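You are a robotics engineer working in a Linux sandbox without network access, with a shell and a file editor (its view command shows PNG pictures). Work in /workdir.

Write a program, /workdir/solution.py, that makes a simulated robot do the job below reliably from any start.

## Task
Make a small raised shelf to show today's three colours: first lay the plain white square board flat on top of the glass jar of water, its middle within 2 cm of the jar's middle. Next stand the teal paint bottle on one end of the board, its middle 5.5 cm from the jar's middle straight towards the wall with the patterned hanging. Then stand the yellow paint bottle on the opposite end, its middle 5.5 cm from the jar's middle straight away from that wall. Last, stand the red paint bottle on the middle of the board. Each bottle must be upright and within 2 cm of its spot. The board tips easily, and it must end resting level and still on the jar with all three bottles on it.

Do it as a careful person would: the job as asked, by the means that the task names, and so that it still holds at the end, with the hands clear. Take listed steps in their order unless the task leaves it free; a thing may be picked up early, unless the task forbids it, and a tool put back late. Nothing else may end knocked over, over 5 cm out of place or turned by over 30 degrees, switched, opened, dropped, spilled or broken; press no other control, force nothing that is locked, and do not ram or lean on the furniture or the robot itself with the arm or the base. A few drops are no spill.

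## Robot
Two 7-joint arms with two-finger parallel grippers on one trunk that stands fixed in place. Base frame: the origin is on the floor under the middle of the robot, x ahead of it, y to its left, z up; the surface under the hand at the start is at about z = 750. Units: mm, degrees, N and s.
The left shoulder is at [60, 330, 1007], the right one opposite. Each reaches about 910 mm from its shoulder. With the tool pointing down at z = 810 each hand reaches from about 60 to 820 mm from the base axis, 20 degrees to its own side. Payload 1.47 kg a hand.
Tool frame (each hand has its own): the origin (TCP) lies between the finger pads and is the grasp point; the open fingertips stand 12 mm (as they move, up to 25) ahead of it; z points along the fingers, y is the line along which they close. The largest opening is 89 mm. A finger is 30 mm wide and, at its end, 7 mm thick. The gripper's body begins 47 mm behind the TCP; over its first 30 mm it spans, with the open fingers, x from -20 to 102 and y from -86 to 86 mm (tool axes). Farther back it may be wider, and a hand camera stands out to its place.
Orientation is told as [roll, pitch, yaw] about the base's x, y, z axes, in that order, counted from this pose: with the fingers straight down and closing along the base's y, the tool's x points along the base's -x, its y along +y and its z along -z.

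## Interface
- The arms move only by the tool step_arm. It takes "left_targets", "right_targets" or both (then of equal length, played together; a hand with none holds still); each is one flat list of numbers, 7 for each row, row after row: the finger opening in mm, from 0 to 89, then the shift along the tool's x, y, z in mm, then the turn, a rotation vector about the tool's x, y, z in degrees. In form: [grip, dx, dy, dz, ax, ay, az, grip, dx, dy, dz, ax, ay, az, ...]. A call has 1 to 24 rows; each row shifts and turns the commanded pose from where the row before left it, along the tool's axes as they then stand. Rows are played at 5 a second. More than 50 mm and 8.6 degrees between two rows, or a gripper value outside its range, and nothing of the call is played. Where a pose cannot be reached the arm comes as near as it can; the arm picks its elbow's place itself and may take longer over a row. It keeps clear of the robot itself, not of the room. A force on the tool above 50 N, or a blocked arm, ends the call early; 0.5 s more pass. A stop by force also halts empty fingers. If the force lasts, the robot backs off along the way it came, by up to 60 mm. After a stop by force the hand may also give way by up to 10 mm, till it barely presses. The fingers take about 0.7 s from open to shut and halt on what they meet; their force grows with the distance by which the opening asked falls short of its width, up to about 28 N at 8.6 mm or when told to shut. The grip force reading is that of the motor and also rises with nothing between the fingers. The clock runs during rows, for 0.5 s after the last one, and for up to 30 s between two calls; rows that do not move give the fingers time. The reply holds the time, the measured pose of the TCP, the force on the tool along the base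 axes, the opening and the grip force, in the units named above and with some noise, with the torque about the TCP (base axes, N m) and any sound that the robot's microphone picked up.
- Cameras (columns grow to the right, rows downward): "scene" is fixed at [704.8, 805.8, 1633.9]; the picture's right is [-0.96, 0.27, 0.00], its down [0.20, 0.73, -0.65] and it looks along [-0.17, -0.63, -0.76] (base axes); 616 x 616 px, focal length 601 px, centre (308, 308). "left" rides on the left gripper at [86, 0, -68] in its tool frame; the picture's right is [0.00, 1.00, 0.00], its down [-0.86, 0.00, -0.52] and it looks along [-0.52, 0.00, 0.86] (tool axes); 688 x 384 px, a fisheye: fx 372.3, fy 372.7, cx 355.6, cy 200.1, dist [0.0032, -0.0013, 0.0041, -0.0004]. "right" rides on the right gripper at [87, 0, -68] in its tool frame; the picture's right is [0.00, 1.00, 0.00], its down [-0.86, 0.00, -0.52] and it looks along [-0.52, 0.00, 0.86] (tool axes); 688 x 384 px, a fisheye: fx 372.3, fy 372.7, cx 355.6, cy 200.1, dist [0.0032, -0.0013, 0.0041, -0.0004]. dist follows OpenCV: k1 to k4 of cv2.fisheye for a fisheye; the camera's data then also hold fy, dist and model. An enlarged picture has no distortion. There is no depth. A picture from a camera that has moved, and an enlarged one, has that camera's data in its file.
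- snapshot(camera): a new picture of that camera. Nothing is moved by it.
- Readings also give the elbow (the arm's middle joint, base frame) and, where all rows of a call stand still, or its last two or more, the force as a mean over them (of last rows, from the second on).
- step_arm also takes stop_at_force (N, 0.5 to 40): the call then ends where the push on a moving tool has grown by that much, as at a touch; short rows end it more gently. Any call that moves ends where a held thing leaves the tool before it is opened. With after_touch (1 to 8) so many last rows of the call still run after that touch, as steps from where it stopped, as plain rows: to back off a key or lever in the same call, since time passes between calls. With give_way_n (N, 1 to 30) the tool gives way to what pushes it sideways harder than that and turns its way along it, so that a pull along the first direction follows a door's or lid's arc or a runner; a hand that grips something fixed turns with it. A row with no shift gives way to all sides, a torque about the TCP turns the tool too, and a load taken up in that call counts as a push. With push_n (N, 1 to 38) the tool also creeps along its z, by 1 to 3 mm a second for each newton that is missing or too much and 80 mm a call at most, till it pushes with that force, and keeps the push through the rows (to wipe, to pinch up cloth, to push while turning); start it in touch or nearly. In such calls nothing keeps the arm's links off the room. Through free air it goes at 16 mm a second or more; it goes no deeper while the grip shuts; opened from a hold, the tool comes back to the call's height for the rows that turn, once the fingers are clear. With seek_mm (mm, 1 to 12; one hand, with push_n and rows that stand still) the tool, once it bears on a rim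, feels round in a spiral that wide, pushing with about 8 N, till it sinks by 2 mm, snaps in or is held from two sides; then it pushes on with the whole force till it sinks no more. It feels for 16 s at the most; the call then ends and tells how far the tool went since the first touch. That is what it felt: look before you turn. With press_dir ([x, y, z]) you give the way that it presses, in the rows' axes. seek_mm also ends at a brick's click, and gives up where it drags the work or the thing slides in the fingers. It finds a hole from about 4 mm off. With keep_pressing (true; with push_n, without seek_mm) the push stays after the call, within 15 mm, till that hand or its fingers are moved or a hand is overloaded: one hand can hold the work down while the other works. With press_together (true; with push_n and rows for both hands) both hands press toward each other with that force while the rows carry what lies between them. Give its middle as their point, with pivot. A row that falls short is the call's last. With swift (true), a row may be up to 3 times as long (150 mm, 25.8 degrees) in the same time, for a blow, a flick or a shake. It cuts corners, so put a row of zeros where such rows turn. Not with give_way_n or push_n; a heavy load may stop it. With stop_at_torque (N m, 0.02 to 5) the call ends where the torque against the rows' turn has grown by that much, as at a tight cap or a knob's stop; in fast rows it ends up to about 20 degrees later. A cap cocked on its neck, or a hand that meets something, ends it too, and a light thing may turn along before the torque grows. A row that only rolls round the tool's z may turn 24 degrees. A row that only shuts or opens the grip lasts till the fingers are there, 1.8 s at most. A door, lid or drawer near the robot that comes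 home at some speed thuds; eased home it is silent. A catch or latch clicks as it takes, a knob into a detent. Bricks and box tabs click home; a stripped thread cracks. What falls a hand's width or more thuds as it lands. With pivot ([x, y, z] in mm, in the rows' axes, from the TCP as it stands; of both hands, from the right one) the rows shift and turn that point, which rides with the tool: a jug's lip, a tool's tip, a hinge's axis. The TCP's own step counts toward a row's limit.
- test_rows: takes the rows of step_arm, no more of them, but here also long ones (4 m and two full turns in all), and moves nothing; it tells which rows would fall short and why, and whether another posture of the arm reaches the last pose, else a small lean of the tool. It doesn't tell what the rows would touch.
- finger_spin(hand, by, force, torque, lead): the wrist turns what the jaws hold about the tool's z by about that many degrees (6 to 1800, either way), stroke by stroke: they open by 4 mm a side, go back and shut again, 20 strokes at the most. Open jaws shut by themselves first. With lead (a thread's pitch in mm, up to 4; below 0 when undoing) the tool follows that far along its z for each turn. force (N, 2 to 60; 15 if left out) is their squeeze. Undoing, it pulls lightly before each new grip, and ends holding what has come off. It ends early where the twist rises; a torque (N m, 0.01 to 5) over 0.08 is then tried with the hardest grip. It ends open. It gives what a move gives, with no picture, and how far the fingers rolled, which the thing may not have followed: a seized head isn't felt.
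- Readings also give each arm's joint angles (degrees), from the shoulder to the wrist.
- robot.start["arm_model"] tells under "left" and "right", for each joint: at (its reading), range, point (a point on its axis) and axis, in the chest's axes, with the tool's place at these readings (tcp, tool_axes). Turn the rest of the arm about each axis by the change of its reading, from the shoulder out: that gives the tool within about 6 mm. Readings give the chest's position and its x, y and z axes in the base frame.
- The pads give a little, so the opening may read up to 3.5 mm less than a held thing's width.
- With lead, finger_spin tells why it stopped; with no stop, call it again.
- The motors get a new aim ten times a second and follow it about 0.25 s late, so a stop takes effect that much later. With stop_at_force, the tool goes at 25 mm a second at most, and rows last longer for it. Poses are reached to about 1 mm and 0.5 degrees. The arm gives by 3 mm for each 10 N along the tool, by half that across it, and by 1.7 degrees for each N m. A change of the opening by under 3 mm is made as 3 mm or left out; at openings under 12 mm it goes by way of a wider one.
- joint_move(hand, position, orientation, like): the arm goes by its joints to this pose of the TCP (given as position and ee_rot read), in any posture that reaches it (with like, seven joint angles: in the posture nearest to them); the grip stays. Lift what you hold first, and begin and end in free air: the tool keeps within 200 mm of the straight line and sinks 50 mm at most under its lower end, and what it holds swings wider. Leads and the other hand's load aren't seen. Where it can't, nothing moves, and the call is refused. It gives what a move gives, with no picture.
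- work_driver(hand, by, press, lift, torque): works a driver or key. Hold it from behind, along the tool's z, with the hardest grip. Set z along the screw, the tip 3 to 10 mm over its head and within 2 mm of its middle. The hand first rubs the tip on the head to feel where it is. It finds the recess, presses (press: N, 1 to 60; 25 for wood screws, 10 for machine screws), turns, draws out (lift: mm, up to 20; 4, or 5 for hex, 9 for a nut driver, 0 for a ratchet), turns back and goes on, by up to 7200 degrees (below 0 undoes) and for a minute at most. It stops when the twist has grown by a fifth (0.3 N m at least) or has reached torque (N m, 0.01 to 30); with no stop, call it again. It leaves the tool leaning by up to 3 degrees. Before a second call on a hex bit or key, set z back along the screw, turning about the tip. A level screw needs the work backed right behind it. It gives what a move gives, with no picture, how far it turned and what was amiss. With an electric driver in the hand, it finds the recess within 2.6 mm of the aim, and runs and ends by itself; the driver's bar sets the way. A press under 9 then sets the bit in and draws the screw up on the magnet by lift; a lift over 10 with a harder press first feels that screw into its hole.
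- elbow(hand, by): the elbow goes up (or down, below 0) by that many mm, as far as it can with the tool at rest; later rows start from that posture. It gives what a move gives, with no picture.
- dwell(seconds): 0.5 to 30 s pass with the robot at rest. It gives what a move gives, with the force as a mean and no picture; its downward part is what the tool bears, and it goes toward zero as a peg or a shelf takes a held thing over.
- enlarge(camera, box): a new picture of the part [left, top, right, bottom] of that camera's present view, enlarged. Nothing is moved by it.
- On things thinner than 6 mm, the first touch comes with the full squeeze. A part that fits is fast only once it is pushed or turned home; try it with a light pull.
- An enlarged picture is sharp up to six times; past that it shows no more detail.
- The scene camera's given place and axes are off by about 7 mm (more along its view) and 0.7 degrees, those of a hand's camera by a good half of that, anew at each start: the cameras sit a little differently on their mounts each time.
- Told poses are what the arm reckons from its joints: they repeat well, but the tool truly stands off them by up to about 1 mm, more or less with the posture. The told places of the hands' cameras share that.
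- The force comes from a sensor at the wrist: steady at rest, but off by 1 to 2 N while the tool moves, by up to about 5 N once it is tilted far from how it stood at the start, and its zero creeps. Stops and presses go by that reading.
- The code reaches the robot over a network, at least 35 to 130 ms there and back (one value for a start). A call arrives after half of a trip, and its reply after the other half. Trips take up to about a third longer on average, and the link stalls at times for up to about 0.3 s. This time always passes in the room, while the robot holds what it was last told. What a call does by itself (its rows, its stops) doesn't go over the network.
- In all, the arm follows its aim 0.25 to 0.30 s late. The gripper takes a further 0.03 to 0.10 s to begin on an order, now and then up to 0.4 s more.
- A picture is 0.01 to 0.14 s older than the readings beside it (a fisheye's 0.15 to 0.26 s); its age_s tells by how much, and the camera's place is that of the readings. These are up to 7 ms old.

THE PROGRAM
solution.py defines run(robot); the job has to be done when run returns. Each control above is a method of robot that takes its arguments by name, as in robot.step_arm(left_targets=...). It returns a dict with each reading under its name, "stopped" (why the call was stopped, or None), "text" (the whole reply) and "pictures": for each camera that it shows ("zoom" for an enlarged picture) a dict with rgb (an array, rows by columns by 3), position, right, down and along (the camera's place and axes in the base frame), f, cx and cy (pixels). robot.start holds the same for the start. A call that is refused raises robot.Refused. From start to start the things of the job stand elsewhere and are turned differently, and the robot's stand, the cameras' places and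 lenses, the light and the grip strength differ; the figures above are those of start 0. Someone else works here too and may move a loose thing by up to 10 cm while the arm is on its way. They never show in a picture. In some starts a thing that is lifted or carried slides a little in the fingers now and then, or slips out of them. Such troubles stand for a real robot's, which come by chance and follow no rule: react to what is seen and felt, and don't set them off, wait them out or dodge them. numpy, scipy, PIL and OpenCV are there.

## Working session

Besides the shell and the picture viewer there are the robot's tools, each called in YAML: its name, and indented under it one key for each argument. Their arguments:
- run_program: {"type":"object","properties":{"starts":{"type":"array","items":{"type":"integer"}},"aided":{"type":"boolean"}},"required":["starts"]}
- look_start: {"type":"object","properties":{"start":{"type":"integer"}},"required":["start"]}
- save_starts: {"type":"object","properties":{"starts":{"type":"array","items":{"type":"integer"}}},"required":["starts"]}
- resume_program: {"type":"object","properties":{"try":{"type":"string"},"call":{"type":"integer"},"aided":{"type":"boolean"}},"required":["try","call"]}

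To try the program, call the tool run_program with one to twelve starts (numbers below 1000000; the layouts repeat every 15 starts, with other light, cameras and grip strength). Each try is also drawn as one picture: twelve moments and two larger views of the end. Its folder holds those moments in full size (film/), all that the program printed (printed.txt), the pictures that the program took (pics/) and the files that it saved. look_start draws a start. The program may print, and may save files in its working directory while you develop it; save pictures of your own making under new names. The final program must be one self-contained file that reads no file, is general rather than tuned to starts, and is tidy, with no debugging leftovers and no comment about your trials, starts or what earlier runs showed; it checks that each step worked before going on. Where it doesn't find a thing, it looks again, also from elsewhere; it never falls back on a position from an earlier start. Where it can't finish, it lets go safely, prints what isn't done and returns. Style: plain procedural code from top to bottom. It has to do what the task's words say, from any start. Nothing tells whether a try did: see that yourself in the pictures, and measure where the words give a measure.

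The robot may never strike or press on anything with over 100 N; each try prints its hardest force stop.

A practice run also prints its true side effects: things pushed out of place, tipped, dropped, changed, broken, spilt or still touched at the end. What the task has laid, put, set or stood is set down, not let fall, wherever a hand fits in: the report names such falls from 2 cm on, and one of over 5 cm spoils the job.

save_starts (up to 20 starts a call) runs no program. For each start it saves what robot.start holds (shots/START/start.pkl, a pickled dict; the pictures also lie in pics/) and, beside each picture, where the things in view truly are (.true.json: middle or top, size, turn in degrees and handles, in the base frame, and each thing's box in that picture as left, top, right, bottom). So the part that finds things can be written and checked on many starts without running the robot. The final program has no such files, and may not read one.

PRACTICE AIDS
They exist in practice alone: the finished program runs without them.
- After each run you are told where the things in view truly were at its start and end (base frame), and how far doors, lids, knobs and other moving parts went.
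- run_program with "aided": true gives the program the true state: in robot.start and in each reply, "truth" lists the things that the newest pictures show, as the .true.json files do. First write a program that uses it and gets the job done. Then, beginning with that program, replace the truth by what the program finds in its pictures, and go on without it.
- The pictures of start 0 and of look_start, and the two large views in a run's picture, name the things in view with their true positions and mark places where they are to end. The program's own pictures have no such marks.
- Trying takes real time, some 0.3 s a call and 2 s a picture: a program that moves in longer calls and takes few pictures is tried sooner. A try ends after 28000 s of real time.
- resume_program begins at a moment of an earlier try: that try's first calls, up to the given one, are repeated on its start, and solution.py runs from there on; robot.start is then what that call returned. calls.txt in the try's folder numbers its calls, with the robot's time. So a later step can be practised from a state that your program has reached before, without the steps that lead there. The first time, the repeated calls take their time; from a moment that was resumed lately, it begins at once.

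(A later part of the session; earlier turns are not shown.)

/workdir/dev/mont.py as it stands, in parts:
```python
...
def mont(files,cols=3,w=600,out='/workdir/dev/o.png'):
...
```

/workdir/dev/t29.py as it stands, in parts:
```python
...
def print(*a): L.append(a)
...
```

run_program:
  starts: [10098,11209,12321,13432,14546,15657,16768]

```text
start 10098: the program ran to its end; ended at 353 s after 195 calls; force stops 0; side effects: none; picture: runs/018_start10098/film.png
truly, at the start (base frame, mm): practice canvas board middle [817.0, 366.0, 752.0], turned 141.0 degrees; rinse jar middle [575.0, 180.0, 796.0], turned -135.0 degrees; teal paint bottle middle [819.0, -294.0, 793.0], turned 143.0 degrees; yellow paint bottle middle [798.0, -361.0, 793.0], turned -178.0 degrees; red paint bottle middle [723.0, -288.0, 793.0], turned 111.0 degrees
truly, at the end (base frame, mm): practice canvas board middle [570.0, 182.0, 844.0], turned 81.0 degrees; rinse jar middle [575.0, 180.0, 796.0], turned -135.0 degrees; teal paint bottle middle [607.0, 145.0, 889.0], turned -112.0 degrees; yellow paint bottle middle [536.0, 218.0, 889.0], turned 154.0 degrees; red paint bottle middle [569.0, 180.0, 889.0], turned -100.0 degrees; yellow paint flip lid middle [536.0, 218.0, 942.0], turned to -0.0 degrees (shut 0.0, open 150.0); yellow paint bottle cap middle [536.0, 218.0, 929.0], turned 154.0 degrees; rubber stamp middle [474.0, -658.0, 913.0], turned -125.0 degrees; red paint flip lid middle [569.0, 180.0, 942.0], turned to 0.0 degrees (shut 0.0, open 150.0); red paint bottle cap middle [569.0, 180.0, 929.0], turned -100.0 degrees; mount-board title card middle [371.0, -725.0, 881.0], turned -139.0 degrees; teal paint flip lid middle [607.0, 144.0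, 942.0], turned to -0.0 degrees (shut 0.0, open 150.0); teal paint bottle cap middle [607.0, 145.0, 929.0], turned -112.0 degrees; ink pad lid middle [463.0, -788.0, 894.0], turned to -0.0 degrees (shut 0.0, open 175.0); rose window painting middle [627.0, -388.0, 758.0], turned -138.0 degrees; ink pad middle [463.0, -788.0, 886.0], turned -135.0 degrees
truly, parts that move: ink pad lid turns from 0 (shut) to 175 (open) degrees: -0 at the start, -0 to -0 on the way, -0 at the end; red paint flip lid turns from 0 (shut) to 150 (open) degrees: -0 at the start, -0 to -0 on the way, 0 at the end; teal paint flip lid turns from 0 (shut) to 150 (open) degrees: -0 at the start, -0 to -0 on the way, -0 at the end; yellow paint flip lid turns from 0 (shut) to 150 (open) degrees: -0 at the start, -0 to -0 on the way, -0 at the end; tool drawer slides from 0 (shut) to 300 (open) mm: 0 at the start, 0 to 0 on the way, 0 at the end; wheel head turns from 0 (shut) to 360 (open) degrees: -0 at the start, -0 to -0 on the way, -0 at the end
The shelf stands.

start 11209: the program ran to its end; ended at 521 s after 277 calls; force stops 0; side effects: none; picture: runs/018_start11209/film.png
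truly, at the start (base frame, mm): practice canvas board middle [706.0, 172.0, 752.0], turned -16.0 degrees; rinse jar middle [744.0, -32.0, 796.0], turned -135.0 degrees; teal paint bottle middle [749.0, -365.0, 793.0], turned 143.0 degrees; yellow paint bottle middle [727.0, -432.0, 793.0], turned -178.0 degrees; red paint bottle middle [653.0, -359.0, 793.0], turned 111.0 degrees; red paint flip lid middle [653.0, -359.0, 845.0], turned to -0.0 degrees (shut 0.0, open 150.0); red paint bottle cap middle [653.0, -359.0, 832.0], turned 111.0 degrees; orange-tipped pen middle [620.0, -349.0, 755.0], turned 119.0 degrees; rose window painting middle [556.0, -459.0, 758.0], turned -138.0 degrees; orange-tipped pen cap middle [648.0, -397.0, 755.0], turned 119.0 degrees; teal paint flip lid middle [748.0, -365.0, 845.0], turned to -0.0 degrees (shut 0.0, open 150.0); yellow paint flip lid middle [727.0, -432.0, 845.0], turned to -0.0 degrees (shut 0.0, open 150.0); teal paint bottle cap middle [749.0, -365.0, 832.0], turned 143.0 degrees; yellow paint bottle cap middle [727.0, -432.0, 832.0], turned -178.0 degrees; butterfly painting middle [696.0, -205.0, 758.0], turned -135.0 degrees; blue-tipped pen cap middle [794.0, -295.0, 755.0], turned 60.0 degrees
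truly, at the end (base frame, mm): practice canvas board middle [742.0, -30.0, 844.0], turned -21.0 degrees; rinse jar middle [744.0, -32.0, 796.0], turned -135.0 degrees; teal paint bottle middle [779.0, -68.0, 889.0], turned -142.0 degrees; yellow paint bottle middle [705.0, 4.0, 889.0], turned 97.0 degrees; red paint bottle middle [743.0, -30.0, 889.0], turned 171.0 degrees; rubber stamp middle [403.0, -728.0, 913.0], turned -125.0 degrees; rose window painting middle [556.0, -459.0, 758.0], turned -138.0 degrees; mount-board title card middle [301.0, -795.0, 881.0], turned -139.0 degrees; orange-tipped pen middle [620.0, -349.0, 755.0], turned 119.0 degrees; orange-tipped pen cap middle [648.0, -397.0, 755.0], turned 119.0 degrees
truly, parts that move: red paint flip lid turns from 0 (shut) to 150 (open) degrees: -0 at the start, -0 to 0.1 on the way, -0 at the end; teal paint flip lid turns from 0 (shut) to 150 (open) degrees: -0 at the start, -0 to -0 on the way, -0 at the end; yellow paint flip lid turns from 0 (shut) to 150 (open) degrees: -0 at the start, -0 to -0 on the way, -0 at the end; tool drawer slides from 0 (shut) to 300 (open) mm: 0 at the start, 0 to 0 on the way, 0 at the end; wheel head turns from 0 (shut) to 360 (open) degrees: -0 at the start, -0 to -0 on the way, -0 at the end
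The shelf stands.

start 12321: the program ran to its end; ended at 344 s after 196 calls; force stops 0; side effects: none; picture: runs/018_start12321/film.png
truly, at the start (base frame, mm): practice canvas board middle [716.0, 267.0, 752.0], turned 44.0 degrees; rinse jar middle [709.0, 7.0, 796.0], turned -135.0 degrees; teal paint bottle middle [784.0, -400.0, 793.0], turned 143.0 degrees; yellow paint bottle middle [762.0, -467.0, 793.0], turned -178.0 degrees; red paint bottle middle [688.0, -394.0, 793.0], turned 111.0 degrees; red paint flip lid middle [688.0, -394.0, 845.0], turned to -0.0 degrees (shut 0.0, open 150.0); red paint bottle cap middle [688.0, -394.0, 832.0], turned 111.0 degrees; orange-tipped pen middle [655.0, -384.0, 755.0], turned 119.0 degrees; butterfly painting middle [732.0, -240.0, 758.0], turned -135.0 degrees; rose window painting middle [591.0, -495.0, 758.0], turned -138.0 degrees
truly, at the end (base frame, mm): practice canvas board middle [706.0, 9.0, 844.0], turned 43.0 degrees; rinse jar middle [709.0, 7.0, 796.0], turned -135.0 degrees; teal paint bottle middle [744.0, -28.0, 889.0], turned -171.0 degrees; yellow paint bottle middle [670.0, 45.0, 889.0], turned -148.0 degrees; red paint bottle middle [708.0, 10.0, 889.0], turned 124.0 degrees; rubber stamp middle [439.0, -764.0, 913.0], turned -125.0 degrees; rose window painting middle [591.0, -495.0, 758.0], turned -138.0 degrees
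truly, parts that move: red paint flip lid turns from 0 (shut) to 150 (open) degrees: -0 at the start, -0 to 0.2 on the way, -0 at the end; teal paint flip lid turns from 0 (shut) to 150 (open) degrees: -0 at the start, -0 to -0 on the way, -0 at the end; yellow paint flip lid turns from 0 (shut) to 150 (open) degrees: -0 at the start, -0 to -0 on the way, -0 at the end; tool drawer slides from 0 (shut) to 300 (open) mm: 0 at the start, 0 to 0 on the way, 0 at the end; wheel head turns from 0 (shut) to 360 (open) degrees: -0 at the start, -0 to -0 on the way, -0 at the end
The shelf stands.

start 13432: the program ran to its end; ended at 358 s after 196 calls; force stops 0; side effects: none; picture: runs/018_start13432/film.png
truly, at the start (base frame, mm): practice canvas board middle [882.0, 342.0, 752.0], turned 66.0 degrees; rinse jar middle [527.0, 165.0, 796.0], turned -135.0 degrees; teal paint bottle middle [784.0, -330.0, 793.0], turned 143.0 degrees; yellow paint bottle middle [762.0, -397.0, 793.0], turned -178.0 degrees; red paint bottle middle [688.0, -324.0, 793.0], turned 111.0 degrees; red paint flip lid middle [688.0, -324.0, 845.0], turned to -0.0 degrees (shut 0.0, open 150.0); red paint bottle cap middle [688.0, -324.0, 832.0], turned 111.0 degrees; orange-tipped pen middle [655.0, -314.0, 755.0], turned 119.0 degrees; butterfly painting middle [732.0, -170.0, 758.0], turned -135.0 degrees; rose window painting middle [591.0, -424.0, 758.0], turned -138.0 degrees; orange-tipped pen cap middle [683.0, -361.0, 755.0], turned 119.0 degrees; teal paint flip lid middle [784.0, -330.0, 845.0], turned to -0.0 degrees (shut 0.0, open 150.0); teal paint bottle cap middle [784.0, -330.0, 832.0], turned 143.0 degrees
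truly, at the end (base frame, mm): practice canvas board middle [523.0, 165.0, 844.0], turned 66.0 degrees; rinse jar middle [527.0, 165.0, 796.0], turned -135.0 degrees; teal paint bottle middle [560.0, 129.0, 889.0], turned -85.0 degrees; yellow paint bottle middle [487.0, 203.0, 889.0], turned 163.0 degrees; red paint bottle middle [523.0, 164.0, 889.0], turned -85.0 degrees; yellow paint flip lid middle [487.0, 203.0, 942.0], turned to -0.0 degrees (shut 0.0, open 150.0); yellow paint bottle cap middle [487.0, 203.0, 929.0], turned 163.0 degrees; red paint flip lid middle [523.0, 164.0, 942.0], turned to -0.0 degrees (shut 0.0, open 150.0); rubber stamp middle [438.0, -693.0, 913.0], turned -125.0 degrees; red paint bottle cap middle [523.0, 164.0, 929.0], turned -85.0 degrees; teal paint flip lid middle [560.0, 128.0, 942.0], turned to -0.0 degrees (shut 0.0, open 150.0); teal paint bottle cap middle [560.0, 129.0, 929.0], turned -85.0 degrees; mount-board title card middle [336.0, -760.0, 881.0], turned -139.0 degrees; rose window painting middle [591.0, -424.0, 758.0], turned -138.0 degrees
truly, parts that move: red paint flip lid turns from 0 (shut) to 150 (open) degrees: -0 at the start, -0 to -0 on the way, -0 at the end; teal paint flip lid turns from 0 (shut) to 150 (open) degrees: -0 at the start, -0 to -0 on the way, -0 at the end; yellow paint flip lid turns from 0 (shut) to 150 (open) degrees: -0 at the start, -0 to -0 on the way, -0 at the end; tool drawer slides from 0 (shut) to 300 (open) mm: 0 at the start, 0 to 0 on the way, 0 at the end; wheel head turns from 0 (shut) to 360 (open) degrees: -0 at the start, -0 to -0 on the way, -0 at the end
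The shelf stands.

start 14546: the program ran to its end; ended at 353 s after 200 calls; force stops 0; side effects: none; picture: runs/018_start14546/film.png
truly, at the start (base frame, mm): practice canvas board middle [931.0, 282.0, 752.0], turned 136.0 degrees; rinse jar middle [670.0, 3.0, 796.0], turned -135.0 degrees; teal paint bottle middle [819.0, -365.0, 793.0], turned 143.0 degrees; yellow paint bottle middle [798.0, -432.0, 793.0], turned -178.0 degrees; red paint bottle middle [723.0, -359.0, 793.0], turned 111.0 degrees; red paint flip lid middle [724.0, -359.0, 845.0], turned to -0.0 degrees (shut 0.0, open 150.0); red paint bottle cap middle [723.0, -359.0, 832.0], turned 111.0 degrees; orange-tipped pen middle [690.0, -349.0, 755.0], turned 119.0 degrees; rose window painting middle [627.0, -459.0, 758.0], turned -138.0 degrees
truly, at the end (base frame, mm): practice canvas board middle [665.0, 5.0, 844.0], turned 138.0 degrees; rinse jar middle [670.0, 3.0, 796.0], turned -135.0 degrees; teal paint bottle middle [704.0, -34.0, 889.0], turned 174.0 degrees; yellow paint bottle middle [632.0, 41.0, 889.0], turned -164.0 degrees; red paint bottle middle [668.0, 4.0, 889.0], turned 96.0 degrees; rubber stamp middle [474.0, -728.0, 913.0], turned -125.0 degrees; mount-board title card middle [371.0, -795.0, 881.0], turned -139.0 degrees; rose window painting middle [627.0, -459.0, 758.0], turned -138.0 degrees
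truly, parts that move: red paint flip lid turns from 0 (shut) to 150 (open) degrees: -0 at the start, -0 to -0 on the way, -0 at the end; teal paint flip lid turns from 0 (shut) to 150 (open) degrees: -0 at the start, -0 to -0 on the way, -0 at the end; yellow paint flip lid turns from 0 (shut) to 150 (open) degrees: -0 at the start, -0 to -0 on the way, -0 at the end; tool drawer slides from 0 (shut) to 300 (open) mm: 0 at the start, 0 to 0 on the way, 0 at the end; wheel head turns from 0 (shut) to 360 (open) degrees: -0 at the start, -0 to -0 on the way, -0 at the end
The shelf stands.

start 15657: the program ran to its end; ended at 357 s after 196 calls; force stops 0; side effects: none; picture: runs/018_start15657/film.png
truly, at the start (base frame, mm): practice canvas board middle [914.0, 308.0, 752.0], turned -137.0 degrees; rinse jar middle [692.0, 195.0, 796.0], turned -135.0 degrees; teal paint bottle middle [819.0, -365.0, 793.0], turned 143.0 degrees; yellow paint bottle middle [798.0, -432.0, 793.0], turned -178.0 degrees; red paint bottle middle [723.0, -359.0, 793.0], turned 111.0 degrees; red paint flip lid middle [724.0, -359.0, 845.0], turned to -0.0 degrees (shut 0.0, open 150.0); red paint bottle cap middle [723.0, -359.0, 832.0], turned 111.0 degrees; orange-tipped pen middle [690.0, -349.0, 755.0], turned 119.0 degrees; butterfly painting middle [767.0, -205.0, 758.0], turned -135.0 degrees; rose window painting middle [627.0, -459.0, 758.0], turned -138.0 degrees; orange-tipped pen cap middle [719.0, -397.0, 755.0], turned 119.0 degrees
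truly, at the end (base frame, mm): practice canvas board middle [688.0, 195.0, 844.0], turned -174.0 degrees; rinse jar middle [692.0, 195.0, 796.0], turned -135.0 degrees; teal paint bottle middle [727.0, 159.0, 889.0], turned -139.0 degrees; yellow paint bottle middle [651.0, 233.0, 889.0], turned -168.0 degrees; red paint bottle middle [690.0, 195.0, 889.0], turned 111.0 degrees; rubber stamp middle [474.0, -728.0, 913.0], turned -125.0 degrees; yellow paint flip lid middle [650.0, 233.0, 942.0], turned to -0.0 degrees (shut 0.0, open 150.0); yellow paint bottle cap middle [651.0, 233.0, 929.0], turned -168.0 degrees; mount-board title card middle [371.0, -795.0, 881.0], turned -139.0 degrees; rose window painting middle [627.0, -459.0, 758.0], turned -138.0 degrees; red paint flip lid middle [690.0, 195.0, 942.0], turned to 0.0 degrees (shut 0.0, open 150.0); red paint bottle cap middle [690.0, 195.0, 929.0], turned 111.0 degrees
truly, parts that move: red paint flip lid turns from 0 (shut) to 150 (open) degrees: -0 at the start, -0 to 0.1 on the way, 0 at the end; teal paint flip lid turns from 0 (shut) to 150 (open) degrees: -0 at the start, -0 to -0 on the way, -0 at the end; yellow paint flip lid turns from 0 (shut) to 150 (open) degrees: -0 at the start, -0 to 0.3 on the way, -0 at the end; tool drawer slides from 0 (shut) to 300 (open) mm: 0 at the start, 0 to 0 on the way, 0 at the end; wheel head turns from 0 (shut) to 360 (open) degrees: -0 at the start, -0 to -0 on the way, -0 at the end
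The shelf stands.

start 16768: the program ran to its end; ended at 419 s after 229 calls; force stops 0; side effects: none; picture: runs/018_start16768/film.png
truly, at the start (base frame, mm): practice canvas board middle [818.0, 260.0, 752.0], turned 67.0 degrees; rinse jar middle [638.0, 184.0, 796.0], turned -135.0 degrees; teal paint bottle middle [784.0, -400.0, 793.0], turned 143.0 degrees; yellow paint bottle middle [762.0, -467.0, 793.0], turned -178.0 degrees; red paint bottle middle [688.0, -394.0, 793.0], turned 111.0 degrees; red paint flip lid middle [688.0, -394.0, 845.0], turned to -0.0 degrees (shut 0.0, open 150.0); red paint bottle cap middle [688.0, -394.0, 832.0], turned 111.0 degrees; butterfly painting middle [732.0, -240.0, 758.0], turned -135.0 degrees; orange-tipped pen middle [655.0, -384.0, 755.0], turned 119.0 degrees; teal paint flip lid middle [784.0, -400.0, 845.0], turned to -0.0 degrees (shut 0.0, open 150.0); teal paint bottle cap middle [784.0, -400.0, 832.0], turned 143.0 degrees; orange-tipped pen cap middle [683.0, -432.0, 755.0], turned 119.0 degrees; yellow paint flip lid middle [762.0, -467.0, 845.0], turned to -0.0 degrees (shut 0.0, open 150.0); rose window painting middle [591.0, -495.0, 758.0], turned -138.0 degrees; yellow paint bottle cap middle [762.0, -467.0, 832.0], turned -178.0 degrees; blue-tipped pen cap middle [829.0, -330.0, 755.0], turned 60.0 degrees
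truly, at the end (base frame, mm): practice canvas board middle [636.0, 186.0, 844.0], turned 76.0 degrees; rinse jar middle [638.0, 184.0, 796.0], turned -135.0 degrees; teal paint bottle middle [672.0, 148.0, 889.0], turned -112.0 degrees; yellow paint bottle middle [600.0, 223.0, 889.0], turned 153.0 degrees; red paint bottle middle [638.0, 185.0, 889.0], turned 81.0 degrees; yellow paint flip lid middle [600.0, 224.0, 942.0], turned to -0.0 degrees (shut 0.0, open 150.0); yellow paint bottle cap middle [600.0, 223.0, 929.0], turned 153.0 degrees; red paint flip lid middle [639.0, 185.0, 942.0], turned to -0.0 degrees (shut 0.0, open 150.0); rubber stamp middle [439.0, -764.0, 913.0], turned -125.0 degrees; red paint bottle cap middle [638.0, 185.0, 929.0], turned 81.0 degrees; rose window painting middle [591.0, -495.0, 758.0], turned -138.0 degrees; teal paint flip lid middle [672.0, 148.0, 942.0], turned to -0.0 degrees (shut 0.0, open 150.0); teal paint bottle cap middle [672.0, 148.0, 929.0], turned -112.0 degrees
truly, parts that move: red paint flip lid turns from 0 (shut) to 150 (open) degrees: -0 at the start, -0 to 0.1 on the way, -0 at the end; teal paint flip lid turns from 0 (shut) to 150 (open) degrees: -0 at the start, -0 to -0 on the way, -0 at the end; yellow paint flip lid turns from 0 (shut) to 150 (open) degrees: -0 at the start, -0 to -0 on the way, -0 at the end; tool drawer slides from 0 (shut) to 300 (open) mm: 0 at the start, 0 to 0 on the way, 0 at the end; wheel head turns from 0 (shut) to 360 (open) degrees: -0 at the start, -0 to -0 on the way, -0 at the end
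The shelf stands.
```

```bash
cd /workdir && python3 - <<'E'
import numpy as np
S=(1,0);D=(.7071,-.7071)
R={1205:(S,600,83,595,84,649,86,544,86,596,89),2318:(S,521,-10,516,-11,569,-10,465,-8,518,-8),
3429:(S,312,-159,306,-158,358,-159,255,-157,308,-159),4540:(S,599,120,598,122,649,123,543,123,595,124),
5654:(S,414,110,411,110,461,109,363,111,411,110),6765:(D,802,31,798,32,837,-5,763,69,798,31),
7876:(D,638,103,636,103,673,65,600,141,635,102),8987:(D,557,139,552,140,590,101,521,179,552,142),
10098:(D,575,180,570,182,607,145,536,218,569,180),11209:(D,744,-32,742,-30,779,-68,705,4,743,-30),
12321:(D,709,7,706,9,744,-28,670,45,708,10),13432:(D,527,165,523,165,560,129,487,203,523,164),
14546:(D,670,3,665,5,704,-34,632,41,668,4),15657:(D,692,195,688,195,727,159,651,233,690,195),
16768:(D,638,184,636,186,672,148,600,223,638,185)}
E=[]
for s,(w,*p) in R.items():
    p=np.reshape(p,(5,2));e=np.linalg.norm(p[1:]-p[0]-np.outer([0,55,-55,0],w),axis=1);E.append(e);print(s,s%15,e.round(1))
print('worst board/teal/yellow/red',np.max(E,0).round(1))
E
cat runs/018_start11209/printed.txt; md5sum solution.py runs/018_start16768/solution.py; grep -n 'open(\|truth\|pickle\|import' solution.py
```

```text
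1205 5 [5.1 6.7 3.2 7.2]
2318 8 [5.1 7.  2.2 3.6]
3429 9 [6.1 9.  2.8 4. ]
4540 10 [2.2 5.8 3.2 5.7]
5654 14 [3.  8.1 4.1 3. ]
6765 0 [4.1 4.8 0.9 4. ]
7876 1 [2.  4.  1.3 3.2]
8987 2 [5.1 6.  3.1 5.8]
10098 3 [5.4 7.9 0.9 6. ]
11209 4 [2.8 4.8 2.9 2.2]
12321 6 [3.6 5.5 0.9 3.2]
13432 7 [4.  6.6 1.4 4.1]
14546 11 [5.4 5.2 1.3 2.2]
15657 12 [4.  4.8 2.3 2. ]
16768 13 [2.8 5.7 0.9 1. ]
worst board/teal/yellow/red [6.1 9.  4.1 7.2]
The shelf stands.
82841adcc7e4cb7849b14f98bf908c34  solution.py
82841adcc7e4cb7849b14f98bf908c34  runs/018_start16768/solution.py
6:from itertools import combinations, product
7:from types import SimpleNamespace
9:import cv2
10:import numpy as np
11:from scipy import ndimage
12:from scipy.optimize import least_squares
13:from scipy.spatial.transform import Rotation
```

View /workdir/runs/018_start11209/film.png

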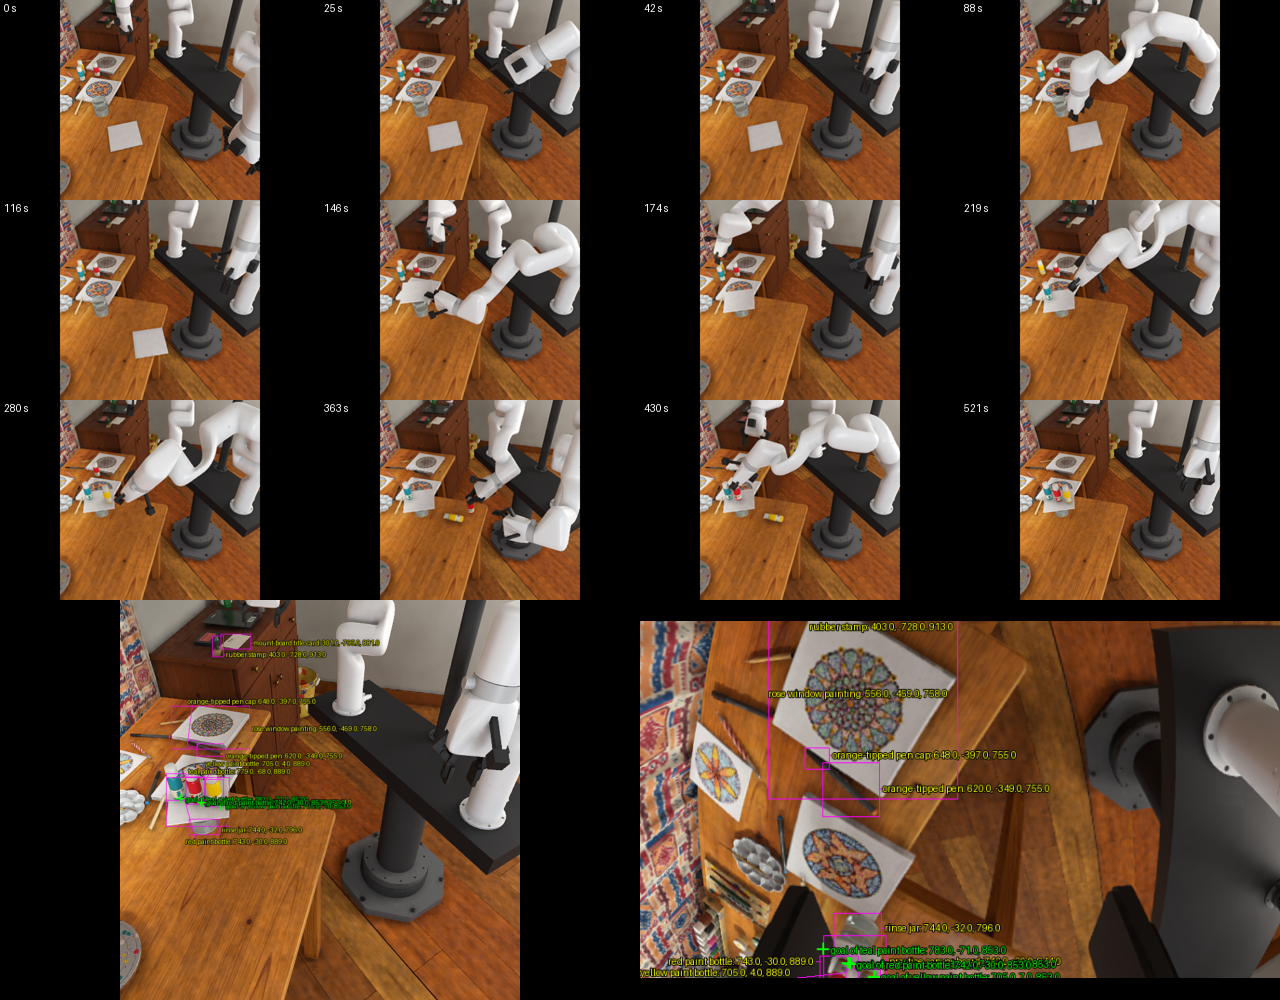

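View /workdir/runs/017_start5654/film.png

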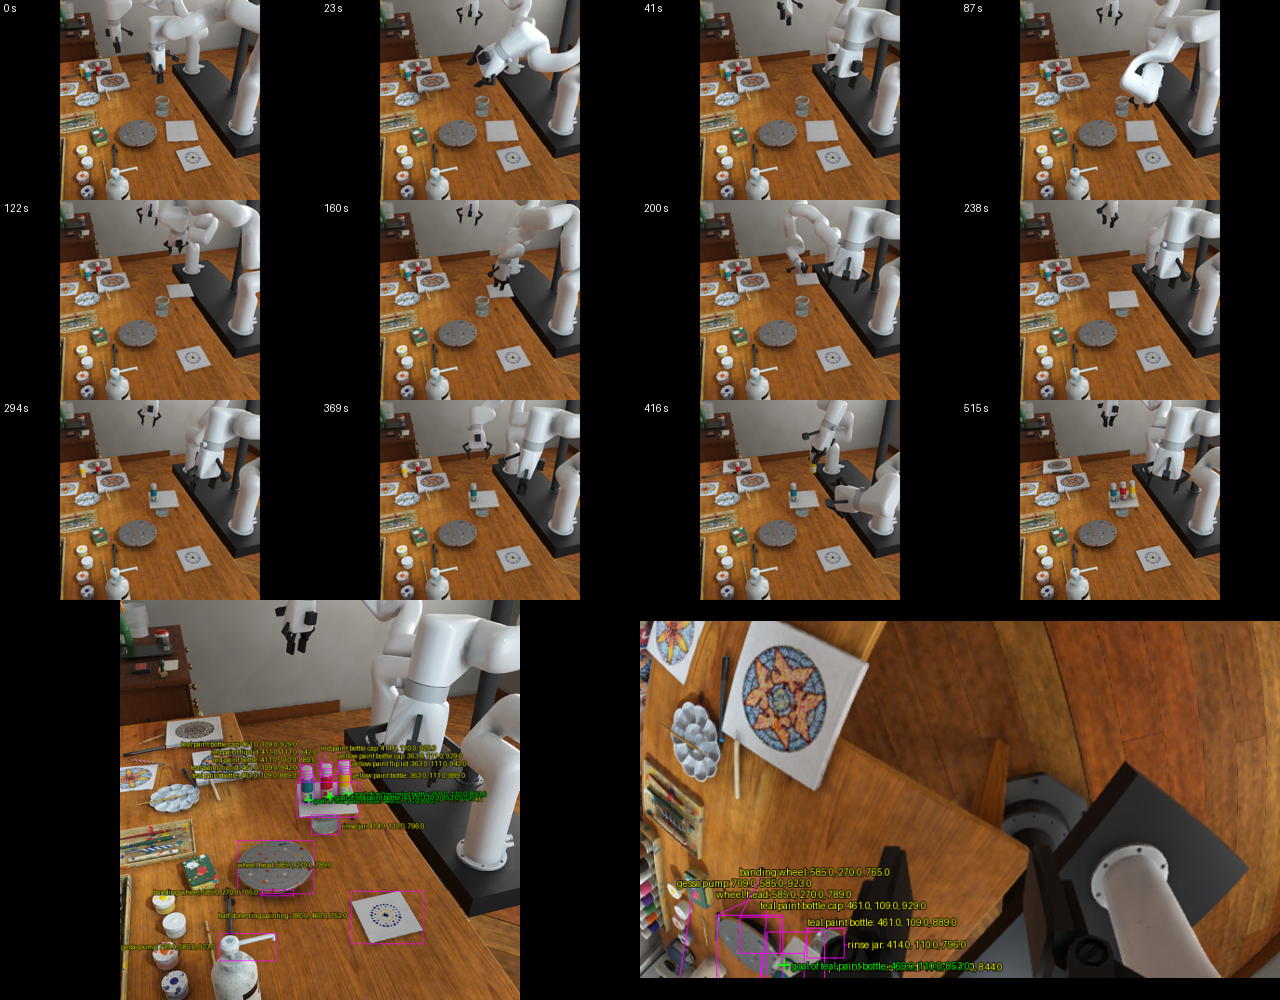

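```bash
cd /workdir && awk '$2>255 && $2<440' runs/018_start11209/calls.txt | paste -sd'|' | sed 's/ s / /g'; ls runs/018_start11209/pics/*.png | xargs -n1 basename | paste -sd' '; ls runs/018_start11209/film
```

```text
144 255.3 dwell|145 255.3 enlarge|146 255.6 snapshot|147 255.8 snapshot|148 265.1 step_arm|149 266.2 dwell|150 266.2 enlarge|151 266.5 snapshot|152 266.7 snapshot|153 270.4 step_arm|154 272.1 step_arm|155 273.1 step_arm|156 274.8 step_arm|157 277.4 step_arm|158 280.1 joint_move|159 283.6 joint_move|160 284.6 dwell|161 284.7 enlarge|162 285.0 snapshot|163 288.6 joint_move|164 300.9 step_arm|165 303.4 joint_move|166 303.5 test_rows|167 304.5 dwell|168 304.6 snapshot|169 307.3 step_arm|170 308.4 dwell|171 308.4 snapshot|172 311.6 step_arm|173 313.6 step_arm|174 315.0 step_arm|175 316.8 test_rows|176 320.2 step_arm|177 323.1 joint_move|178 324.1 dwell|179 324.1 enlarge|180 324.4 snapshot|181 324.6 snapshot|182 333.2 step_arm|183 334.3 dwell|184 334.3 enlarge|185 334.6 snapshot|186 334.8 snapshot|187 339.2 step_arm|188 341.8 joint_move|189 342.9 test_rows|190 345.7 step_arm|191 348.4 joint_move|192 349.5 dwell|193 349.5 enlarge|194 349.8 snapshot|195 350.0 snapshot|196 363.0 step_arm|197 364.1 dwell|198 364.1 enlarge|199 364.4 snapshot|200 364.6 snapshot|201 367.9 step_arm|202 369.8 step_arm|203 371.4 step_arm|204 374.0 step_arm|205 376.6 joint_move|206 378.4 joint_move|207 379.4 dwell|208 379.5 enlarge|209 379.8 snapshot|210 382.5 joint_move|211 397.2 step_arm|212 399.5 joint_move|213 399.5 test_rows|214 400.7 dwell|215 400.7 snapshot|216 403.0 step_arm|217 404.1 dwell|218 404.1 snapshot|219 407.4 step_arm|220 409.6 step_arm|221 410.9 step_arm|222 412.7 test_rows|223 415.6 step_arm|224 418.0 joint_move|225 419.4 step_arm|226 420.4 dwell|227 420.5 enlarge|228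 420.8 snapshot|229 420.9 snapshot|230 429.9 step_arm|231 431.0 dwell|232 431.0 enlarge|233 431.4 snapshot|234 431.6 snapshot|235 435.7 step_arm|236 437.6 step_arm|237 439.6 step_arm
000_left.png 000_right.png 000_scene.png 006_left.png 009_left.png 013_left.png 017_left.png 020_left.png 024_left.png 029_right.png 032_right.png 036_right.png 040_right.png 043_right.png 047_right.png 050_scene.png 056_zoom.png 057_left.png 063_zoom.png 064_left.png 074_zoom.png 075_left.png 083_zoom.png 084_left.png 096_zoom.png 097_left.png 098_right.png 102_zoom.png 103_left.png 105_right.png 110_zoom.png 111_left.png 112_right.png 121_right.png 124_right.png 135_zoom.png 136_left.png 137_right.png 141_zoom.png 142_left.png 143_right.png 152_zoom.png 153_left.png 160_right.png 163_right.png 172_zoom.png 173_left.png 174_right.png 178_zoom.png 179_left.png 180_right.png 190_zoom.png 191_left.png 198_right.png 201_right.png 210_zoom.png 211_left.png 212_right.png 215_zoom.png 216_left.png 217_right.png 225_zoom.png 226_left.png 227_right.png 231_zoom.png 232_left.png 233_right.png 241_zoom.png 242_left.png 249_left.png 253_left.png 262_zoom.png 263_left.png 264_right.png 268_zoom.png 269_left.png 270_right.png 278_zoom.png 279_right.png 286_left.png 289_left.png 298_zoom.png 299_left.png 300_right.png 303_zoom.png 304_left.png 305_right.png 314_zoom.png 315_right.png
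00_0s.png
01_25s.png
02_42s.png
03_88s.png
04_116s.png
05_146s.png
06_174s.png
07_219s.png
08_280s.png
09_363s.png
10_430s.png
11_521s.png
```

```bash
cd /workdir && python3 - <<'E'
import sys,cv2
sys.path.insert(0,'dev');from mont import mont
ims=[]
for n in '190_zoom 191_left 210_zoom 211_left 212_right 215_zoom 216_left 217_right 225_zoom 226_left 227_right 231_zoom'.split():
    im=cv2.imread(f'runs/018_start11209/pics/{n}.png')
    if 'zoom' in n: h=im.shape[0];im=cv2.resize(im[int(h*.12):int(h*.12+h*384/688)],(688,384))
    cv2.putText(im,n,(5,22),0,.8,(0,255,0),2);ims.append(im)
mont(ims,3,620)
E
```

```text
(no output)
```

View /workdir/dev/o.png

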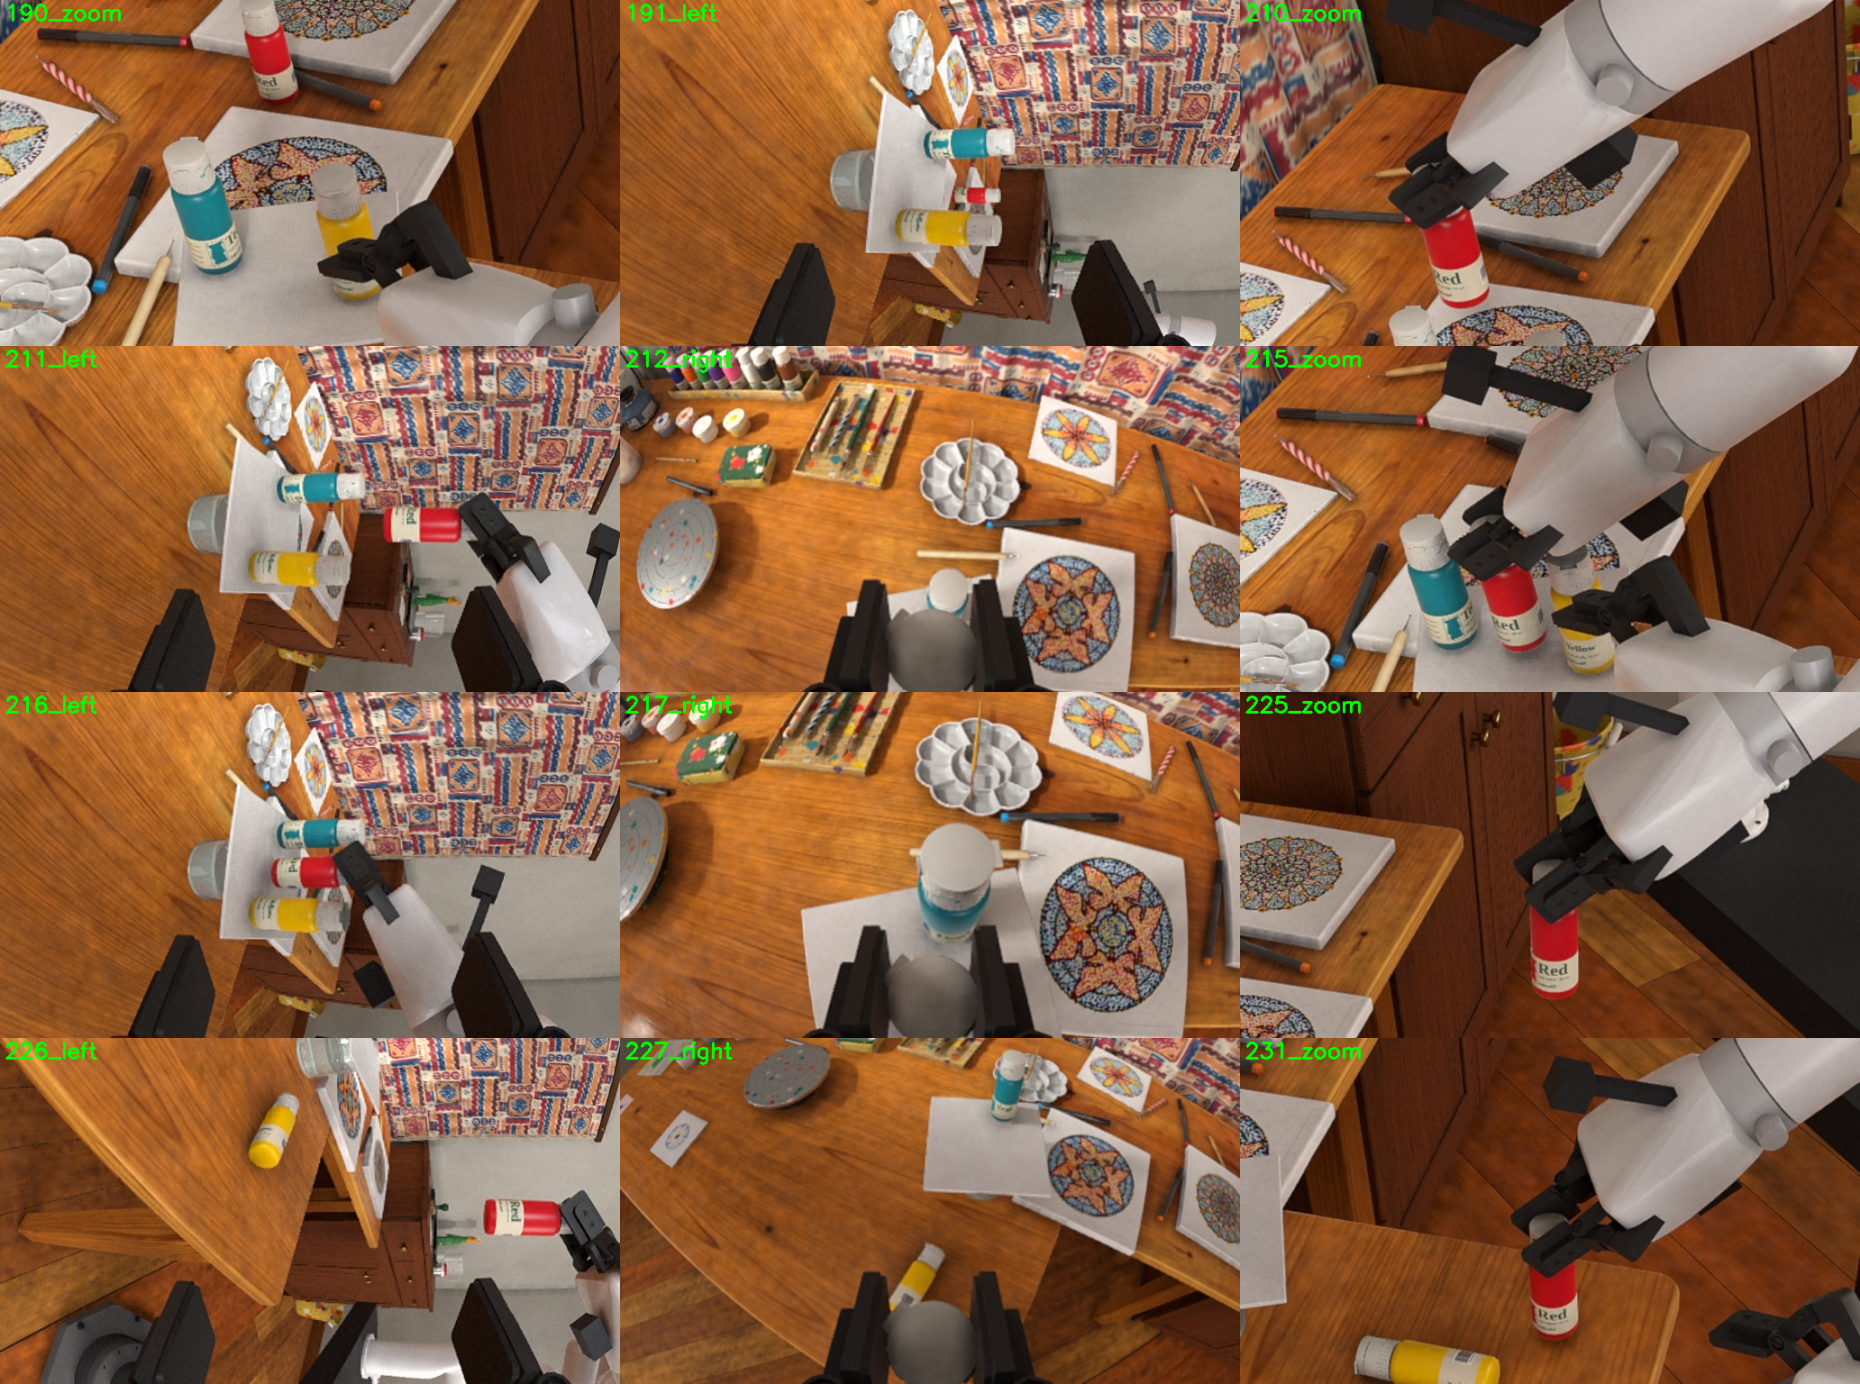

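```bash
cd /workdir && grep -c 'no room' runs/*/log.txt | grep -v ':0'; grep -H '   truth \(teal\|yellow\|red\) .*, 88[0-9]\.0\] -> .*, 7[0-9][0-9]\.0\]' runs/*/log.txt | cut -c1-150; cat > solution.py <<'E'
def run(robot):
    def show(tag, r):
        print(tag, r["right_position"], [(t["name"][:6], t["centre"], t["tilt"]) for t in robot.snapshot(camera="scene")["truth"] if t["name"] in ("yellow paint bottle", "red paint bottle")])
    print(sorted(robot.start)[:6])
    show("now", robot.dwell(seconds=0.5))
E
```

```text
runs/011_start9/log.txt:1
runs/012_start30/log.txt:1
runs/012_start35/log.txt:1
runs/012_start39/log.txt:1
runs/013_start50/log.txt:1
runs/015_start108/log.txt:1
```

resume_program:
  try: "018_start11209"
  call: 189
  aided: true

```text
start 11209: the program ran to its end; ended at 344 s after 2 calls; force stops 0; side effects: paint red/cap is still touched; paint red lid is still touched; picture: runs/019_start11209/film.png
truly, at the start (base frame, mm): practice canvas board middle [706.0, 172.0, 752.0], turned -16.0 degrees; rinse jar middle [744.0, -32.0, 796.0], turned -135.0 degrees; teal paint bottle middle [749.0, -365.0, 793.0], turned 143.0 degrees; yellow paint bottle middle [727.0, -432.0, 793.0], turned -178.0 degrees; red paint bottle middle [653.0, -359.0, 793.0], turned 111.0 degrees; red paint flip lid middle [653.0, -359.0, 845.0], turned to -0.0 degrees (shut 0.0, open 150.0); red paint bottle cap middle [653.0, -359.0, 832.0], turned 111.0 degrees; orange-tipped pen middle [620.0, -349.0, 755.0], turned 119.0 degrees; rose window painting middle [556.0, -459.0, 758.0], turned -138.0 degrees; orange-tipped pen cap middle [648.0, -397.0, 755.0], turned 119.0 degrees; teal paint flip lid middle [748.0, -365.0, 845.0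], turned to -0.0 degrees (shut 0.0, open 150.0); yellow paint flip lid middle [727.0, -432.0, 845.0], turned to -0.0 degrees (shut 0.0, open 150.0); teal paint bottle cap middle [749.0, -365.0, 832.0], turned 143.0 degrees; yellow paint bottle cap middle [727.0, -432.0, 832.0], turned -178.0 degrees; butterfly painting middle [696.0, -205.0, 758.0], turned -135.0 degrees; blue-tipped pen cap middle [794.0, -295.0, 755.0], turned 60.0 degrees
truly, at the end (base frame, mm): practice canvas board middle [742.0, -30.0, 844.0], turned -21.0 degrees; rinse jar middle [744.0, -32.0, 796.0], turned -135.0 degrees; teal paint bottle middle [779.0, -68.0, 889.0], turned -142.0 degrees; yellow paint bottle middle [706.0, 6.0, 889.0], turned 122.0 degrees; red paint bottle middle [741.0, -30.0, 949.0], turned 110.0 degrees; red paint flip lid middle [742.0, -32.0, 1001.0], turned to -0.0 degrees (shut 0.0, open 150.0); yellow paint flip lid middle [706.0, 7.0, 942.0], turned to -0.0 degrees (shut 0.0, open 150.0); teal paint flip lid middle [779.0, -68.0, 942.0], turned to -0.0 degrees (shut 0.0, open 150.0); yellow paint bottle cap middle [706.0, 6.0, 929.0], turned 122.0 degrees; teal paint bottle cap middle [779.0, -68.0, 929.0], turned -142.0 degrees; long dotting tool middle [833.0, -141.0, 764.0], turned -128.0 degrees; butterfly painting middle [696.0, -205.0, 758.0], turned -135.0 degrees; blue-tipped pen middle [823.0, -247.0, 755.0], turned 60.0 degrees; flower palette middle [928.0, -212.0, 756.0], turned -124.0 degrees; blue-tipped pen cap middle [794.0, -295.0, 755.0], turned 60.0 degrees; fine brush middle [951.0, -225.0, 764.0], turned 139.0 degrees
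truly, parts that move: red paint flip lid turns from 0 (shut) to 150 (open) degrees: -0 at the start, -0 to 0.1 on the way, -0 at the end; teal paint flip lid turns from 0 (shut) to 150 (open) degrees: -0 at the start, -0 to -0 on the way, -0 at the end; yellow paint flip lid turns from 0 (shut) to 150 (open) degrees: -0 at the start, -0 to -0 on the way, -0 at the end; tool drawer slides from 0 (shut) to 300 (open) mm: 0 at the start, 0 to 0 on the way, 0 at the end; wheel head turns from 0 (shut) to 360 (open) degrees: -0 at the start, -0 to -0 on the way, -0 at the end
['arm_model', 'chest axes', 'chest position', 'clock', 'every row is in reach', 'left_ee_rot']
now [739.0, -29.9, 1002.0] [('yellow', [706.0, 6.0, 889.0], 0), ('red pa', [741.0, -30.0, 949.0], 2)]
```

resume_program:
  try: "018_start11209"
  call: 190
  aided: true

```text
start 11209: the program ran to its end; ended at 347 s after 2 calls; force stops 0; side effects: paint yellow tipped; paint red/cap is still touched; paint red lid is still touched; picture: runs/020_start11209/film.png
truly, at the start (base frame, mm): practice canvas board middle [706.0, 172.0, 752.0], turned -16.0 degrees; rinse jar middle [744.0, -32.0, 796.0], turned -135.0 degrees; teal paint bottle middle [749.0, -365.0, 793.0], turned 143.0 degrees; yellow paint bottle middle [727.0, -432.0, 793.0], turned -178.0 degrees; red paint bottle middle [653.0, -359.0, 793.0], turned 111.0 degrees; red paint flip lid middle [653.0, -359.0, 845.0], turned to -0.0 degrees (shut 0.0, open 150.0); red paint bottle cap middle [653.0, -359.0, 832.0], turned 111.0 degrees; orange-tipped pen middle [620.0, -349.0, 755.0], turned 119.0 degrees; rose window painting middle [556.0, -459.0, 758.0], turned -138.0 degrees; orange-tipped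 pen cap middle [648.0, -397.0, 755.0], turned 119.0 degrees; teal paint flip lid middle [748.0, -365.0, 845.0], turned to -0.0 degrees (shut 0.0, open 150.0); yellow paint flip lid middle [727.0, -432.0, 845.0], turned to -0.0 degrees (shut 0.0, open 150.0); teal paint bottle cap middle [749.0, -365.0, 832.0], turned 143.0 degrees; yellow paint bottle cap middle [727.0, -432.0, 832.0], turned -178.0 degrees; butterfly painting middle [696.0, -205.0, 758.0], turned -135.0 degrees; blue-tipped pen cap middle [794.0, -295.0, 755.0], turned 60.0 degrees
truly, at the end (base frame, mm): practice canvas board middle [742.0, -30.0, 844.0], turned -21.0 degrees; rinse jar middle [744.0, -32.0, 796.0], turned -135.0 degrees; teal paint bottle middle [779.0, -68.0, 889.0], turned -142.0 degrees; yellow paint bottle middle [616.0, 107.0, 765.0], turned 39.0 degrees; red paint bottle middle [520.0, 110.0, 1021.0], turned 125.0 degrees; red paint flip lid middle [518.0, 109.0, 1073.0], turned to 0.0 degrees (shut 0.0, open 150.0); yellow paint bottle cap middle [643.0, 78.0, 764.0], turned 39.0 degrees; yellow paint flip lid middle [651.0, 69.0, 764.0], turned to 0.0 degrees (shut 0.0, open 150.0); teal paint flip lid middle [779.0, -68.0, 942.0], turned to -0.0 degrees (shut 0.0, open 150.0); teal paint bottle cap middle [779.0, -68.0, 929.0], turned -142.0 degrees
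truly, parts that move: red paint flip lid turns from 0 (shut) to 150 (open) degrees: -0 at the start, -0 to 0.1 on the way, 0 at the end; teal paint flip lid turns from 0 (shut) to 150 (open) degrees: -0 at the start, -0 to -0 on the way, -0 at the end; yellow paint flip lid turns from 0 (shut) to 150 (open) degrees: -0 at the start, -0 to -0 on the way, 0 at the end
['arm_model', 'chest axes', 'chest position', 'clock', 'left_ee_rot', 'left_elbow']
now [514.5, 110.6, 1073.9] [('yellow', [616.0, 107.0, 765.0], 92), ('red pa', [520.0, 110.0, 1021.0], 2)]
```

```bash
cd /workdir && cp dev/final_v4.py solution.py && md5sum solution.py
```

```text
82841adcc7e4cb7849b14f98bf908c34  solution.py
```

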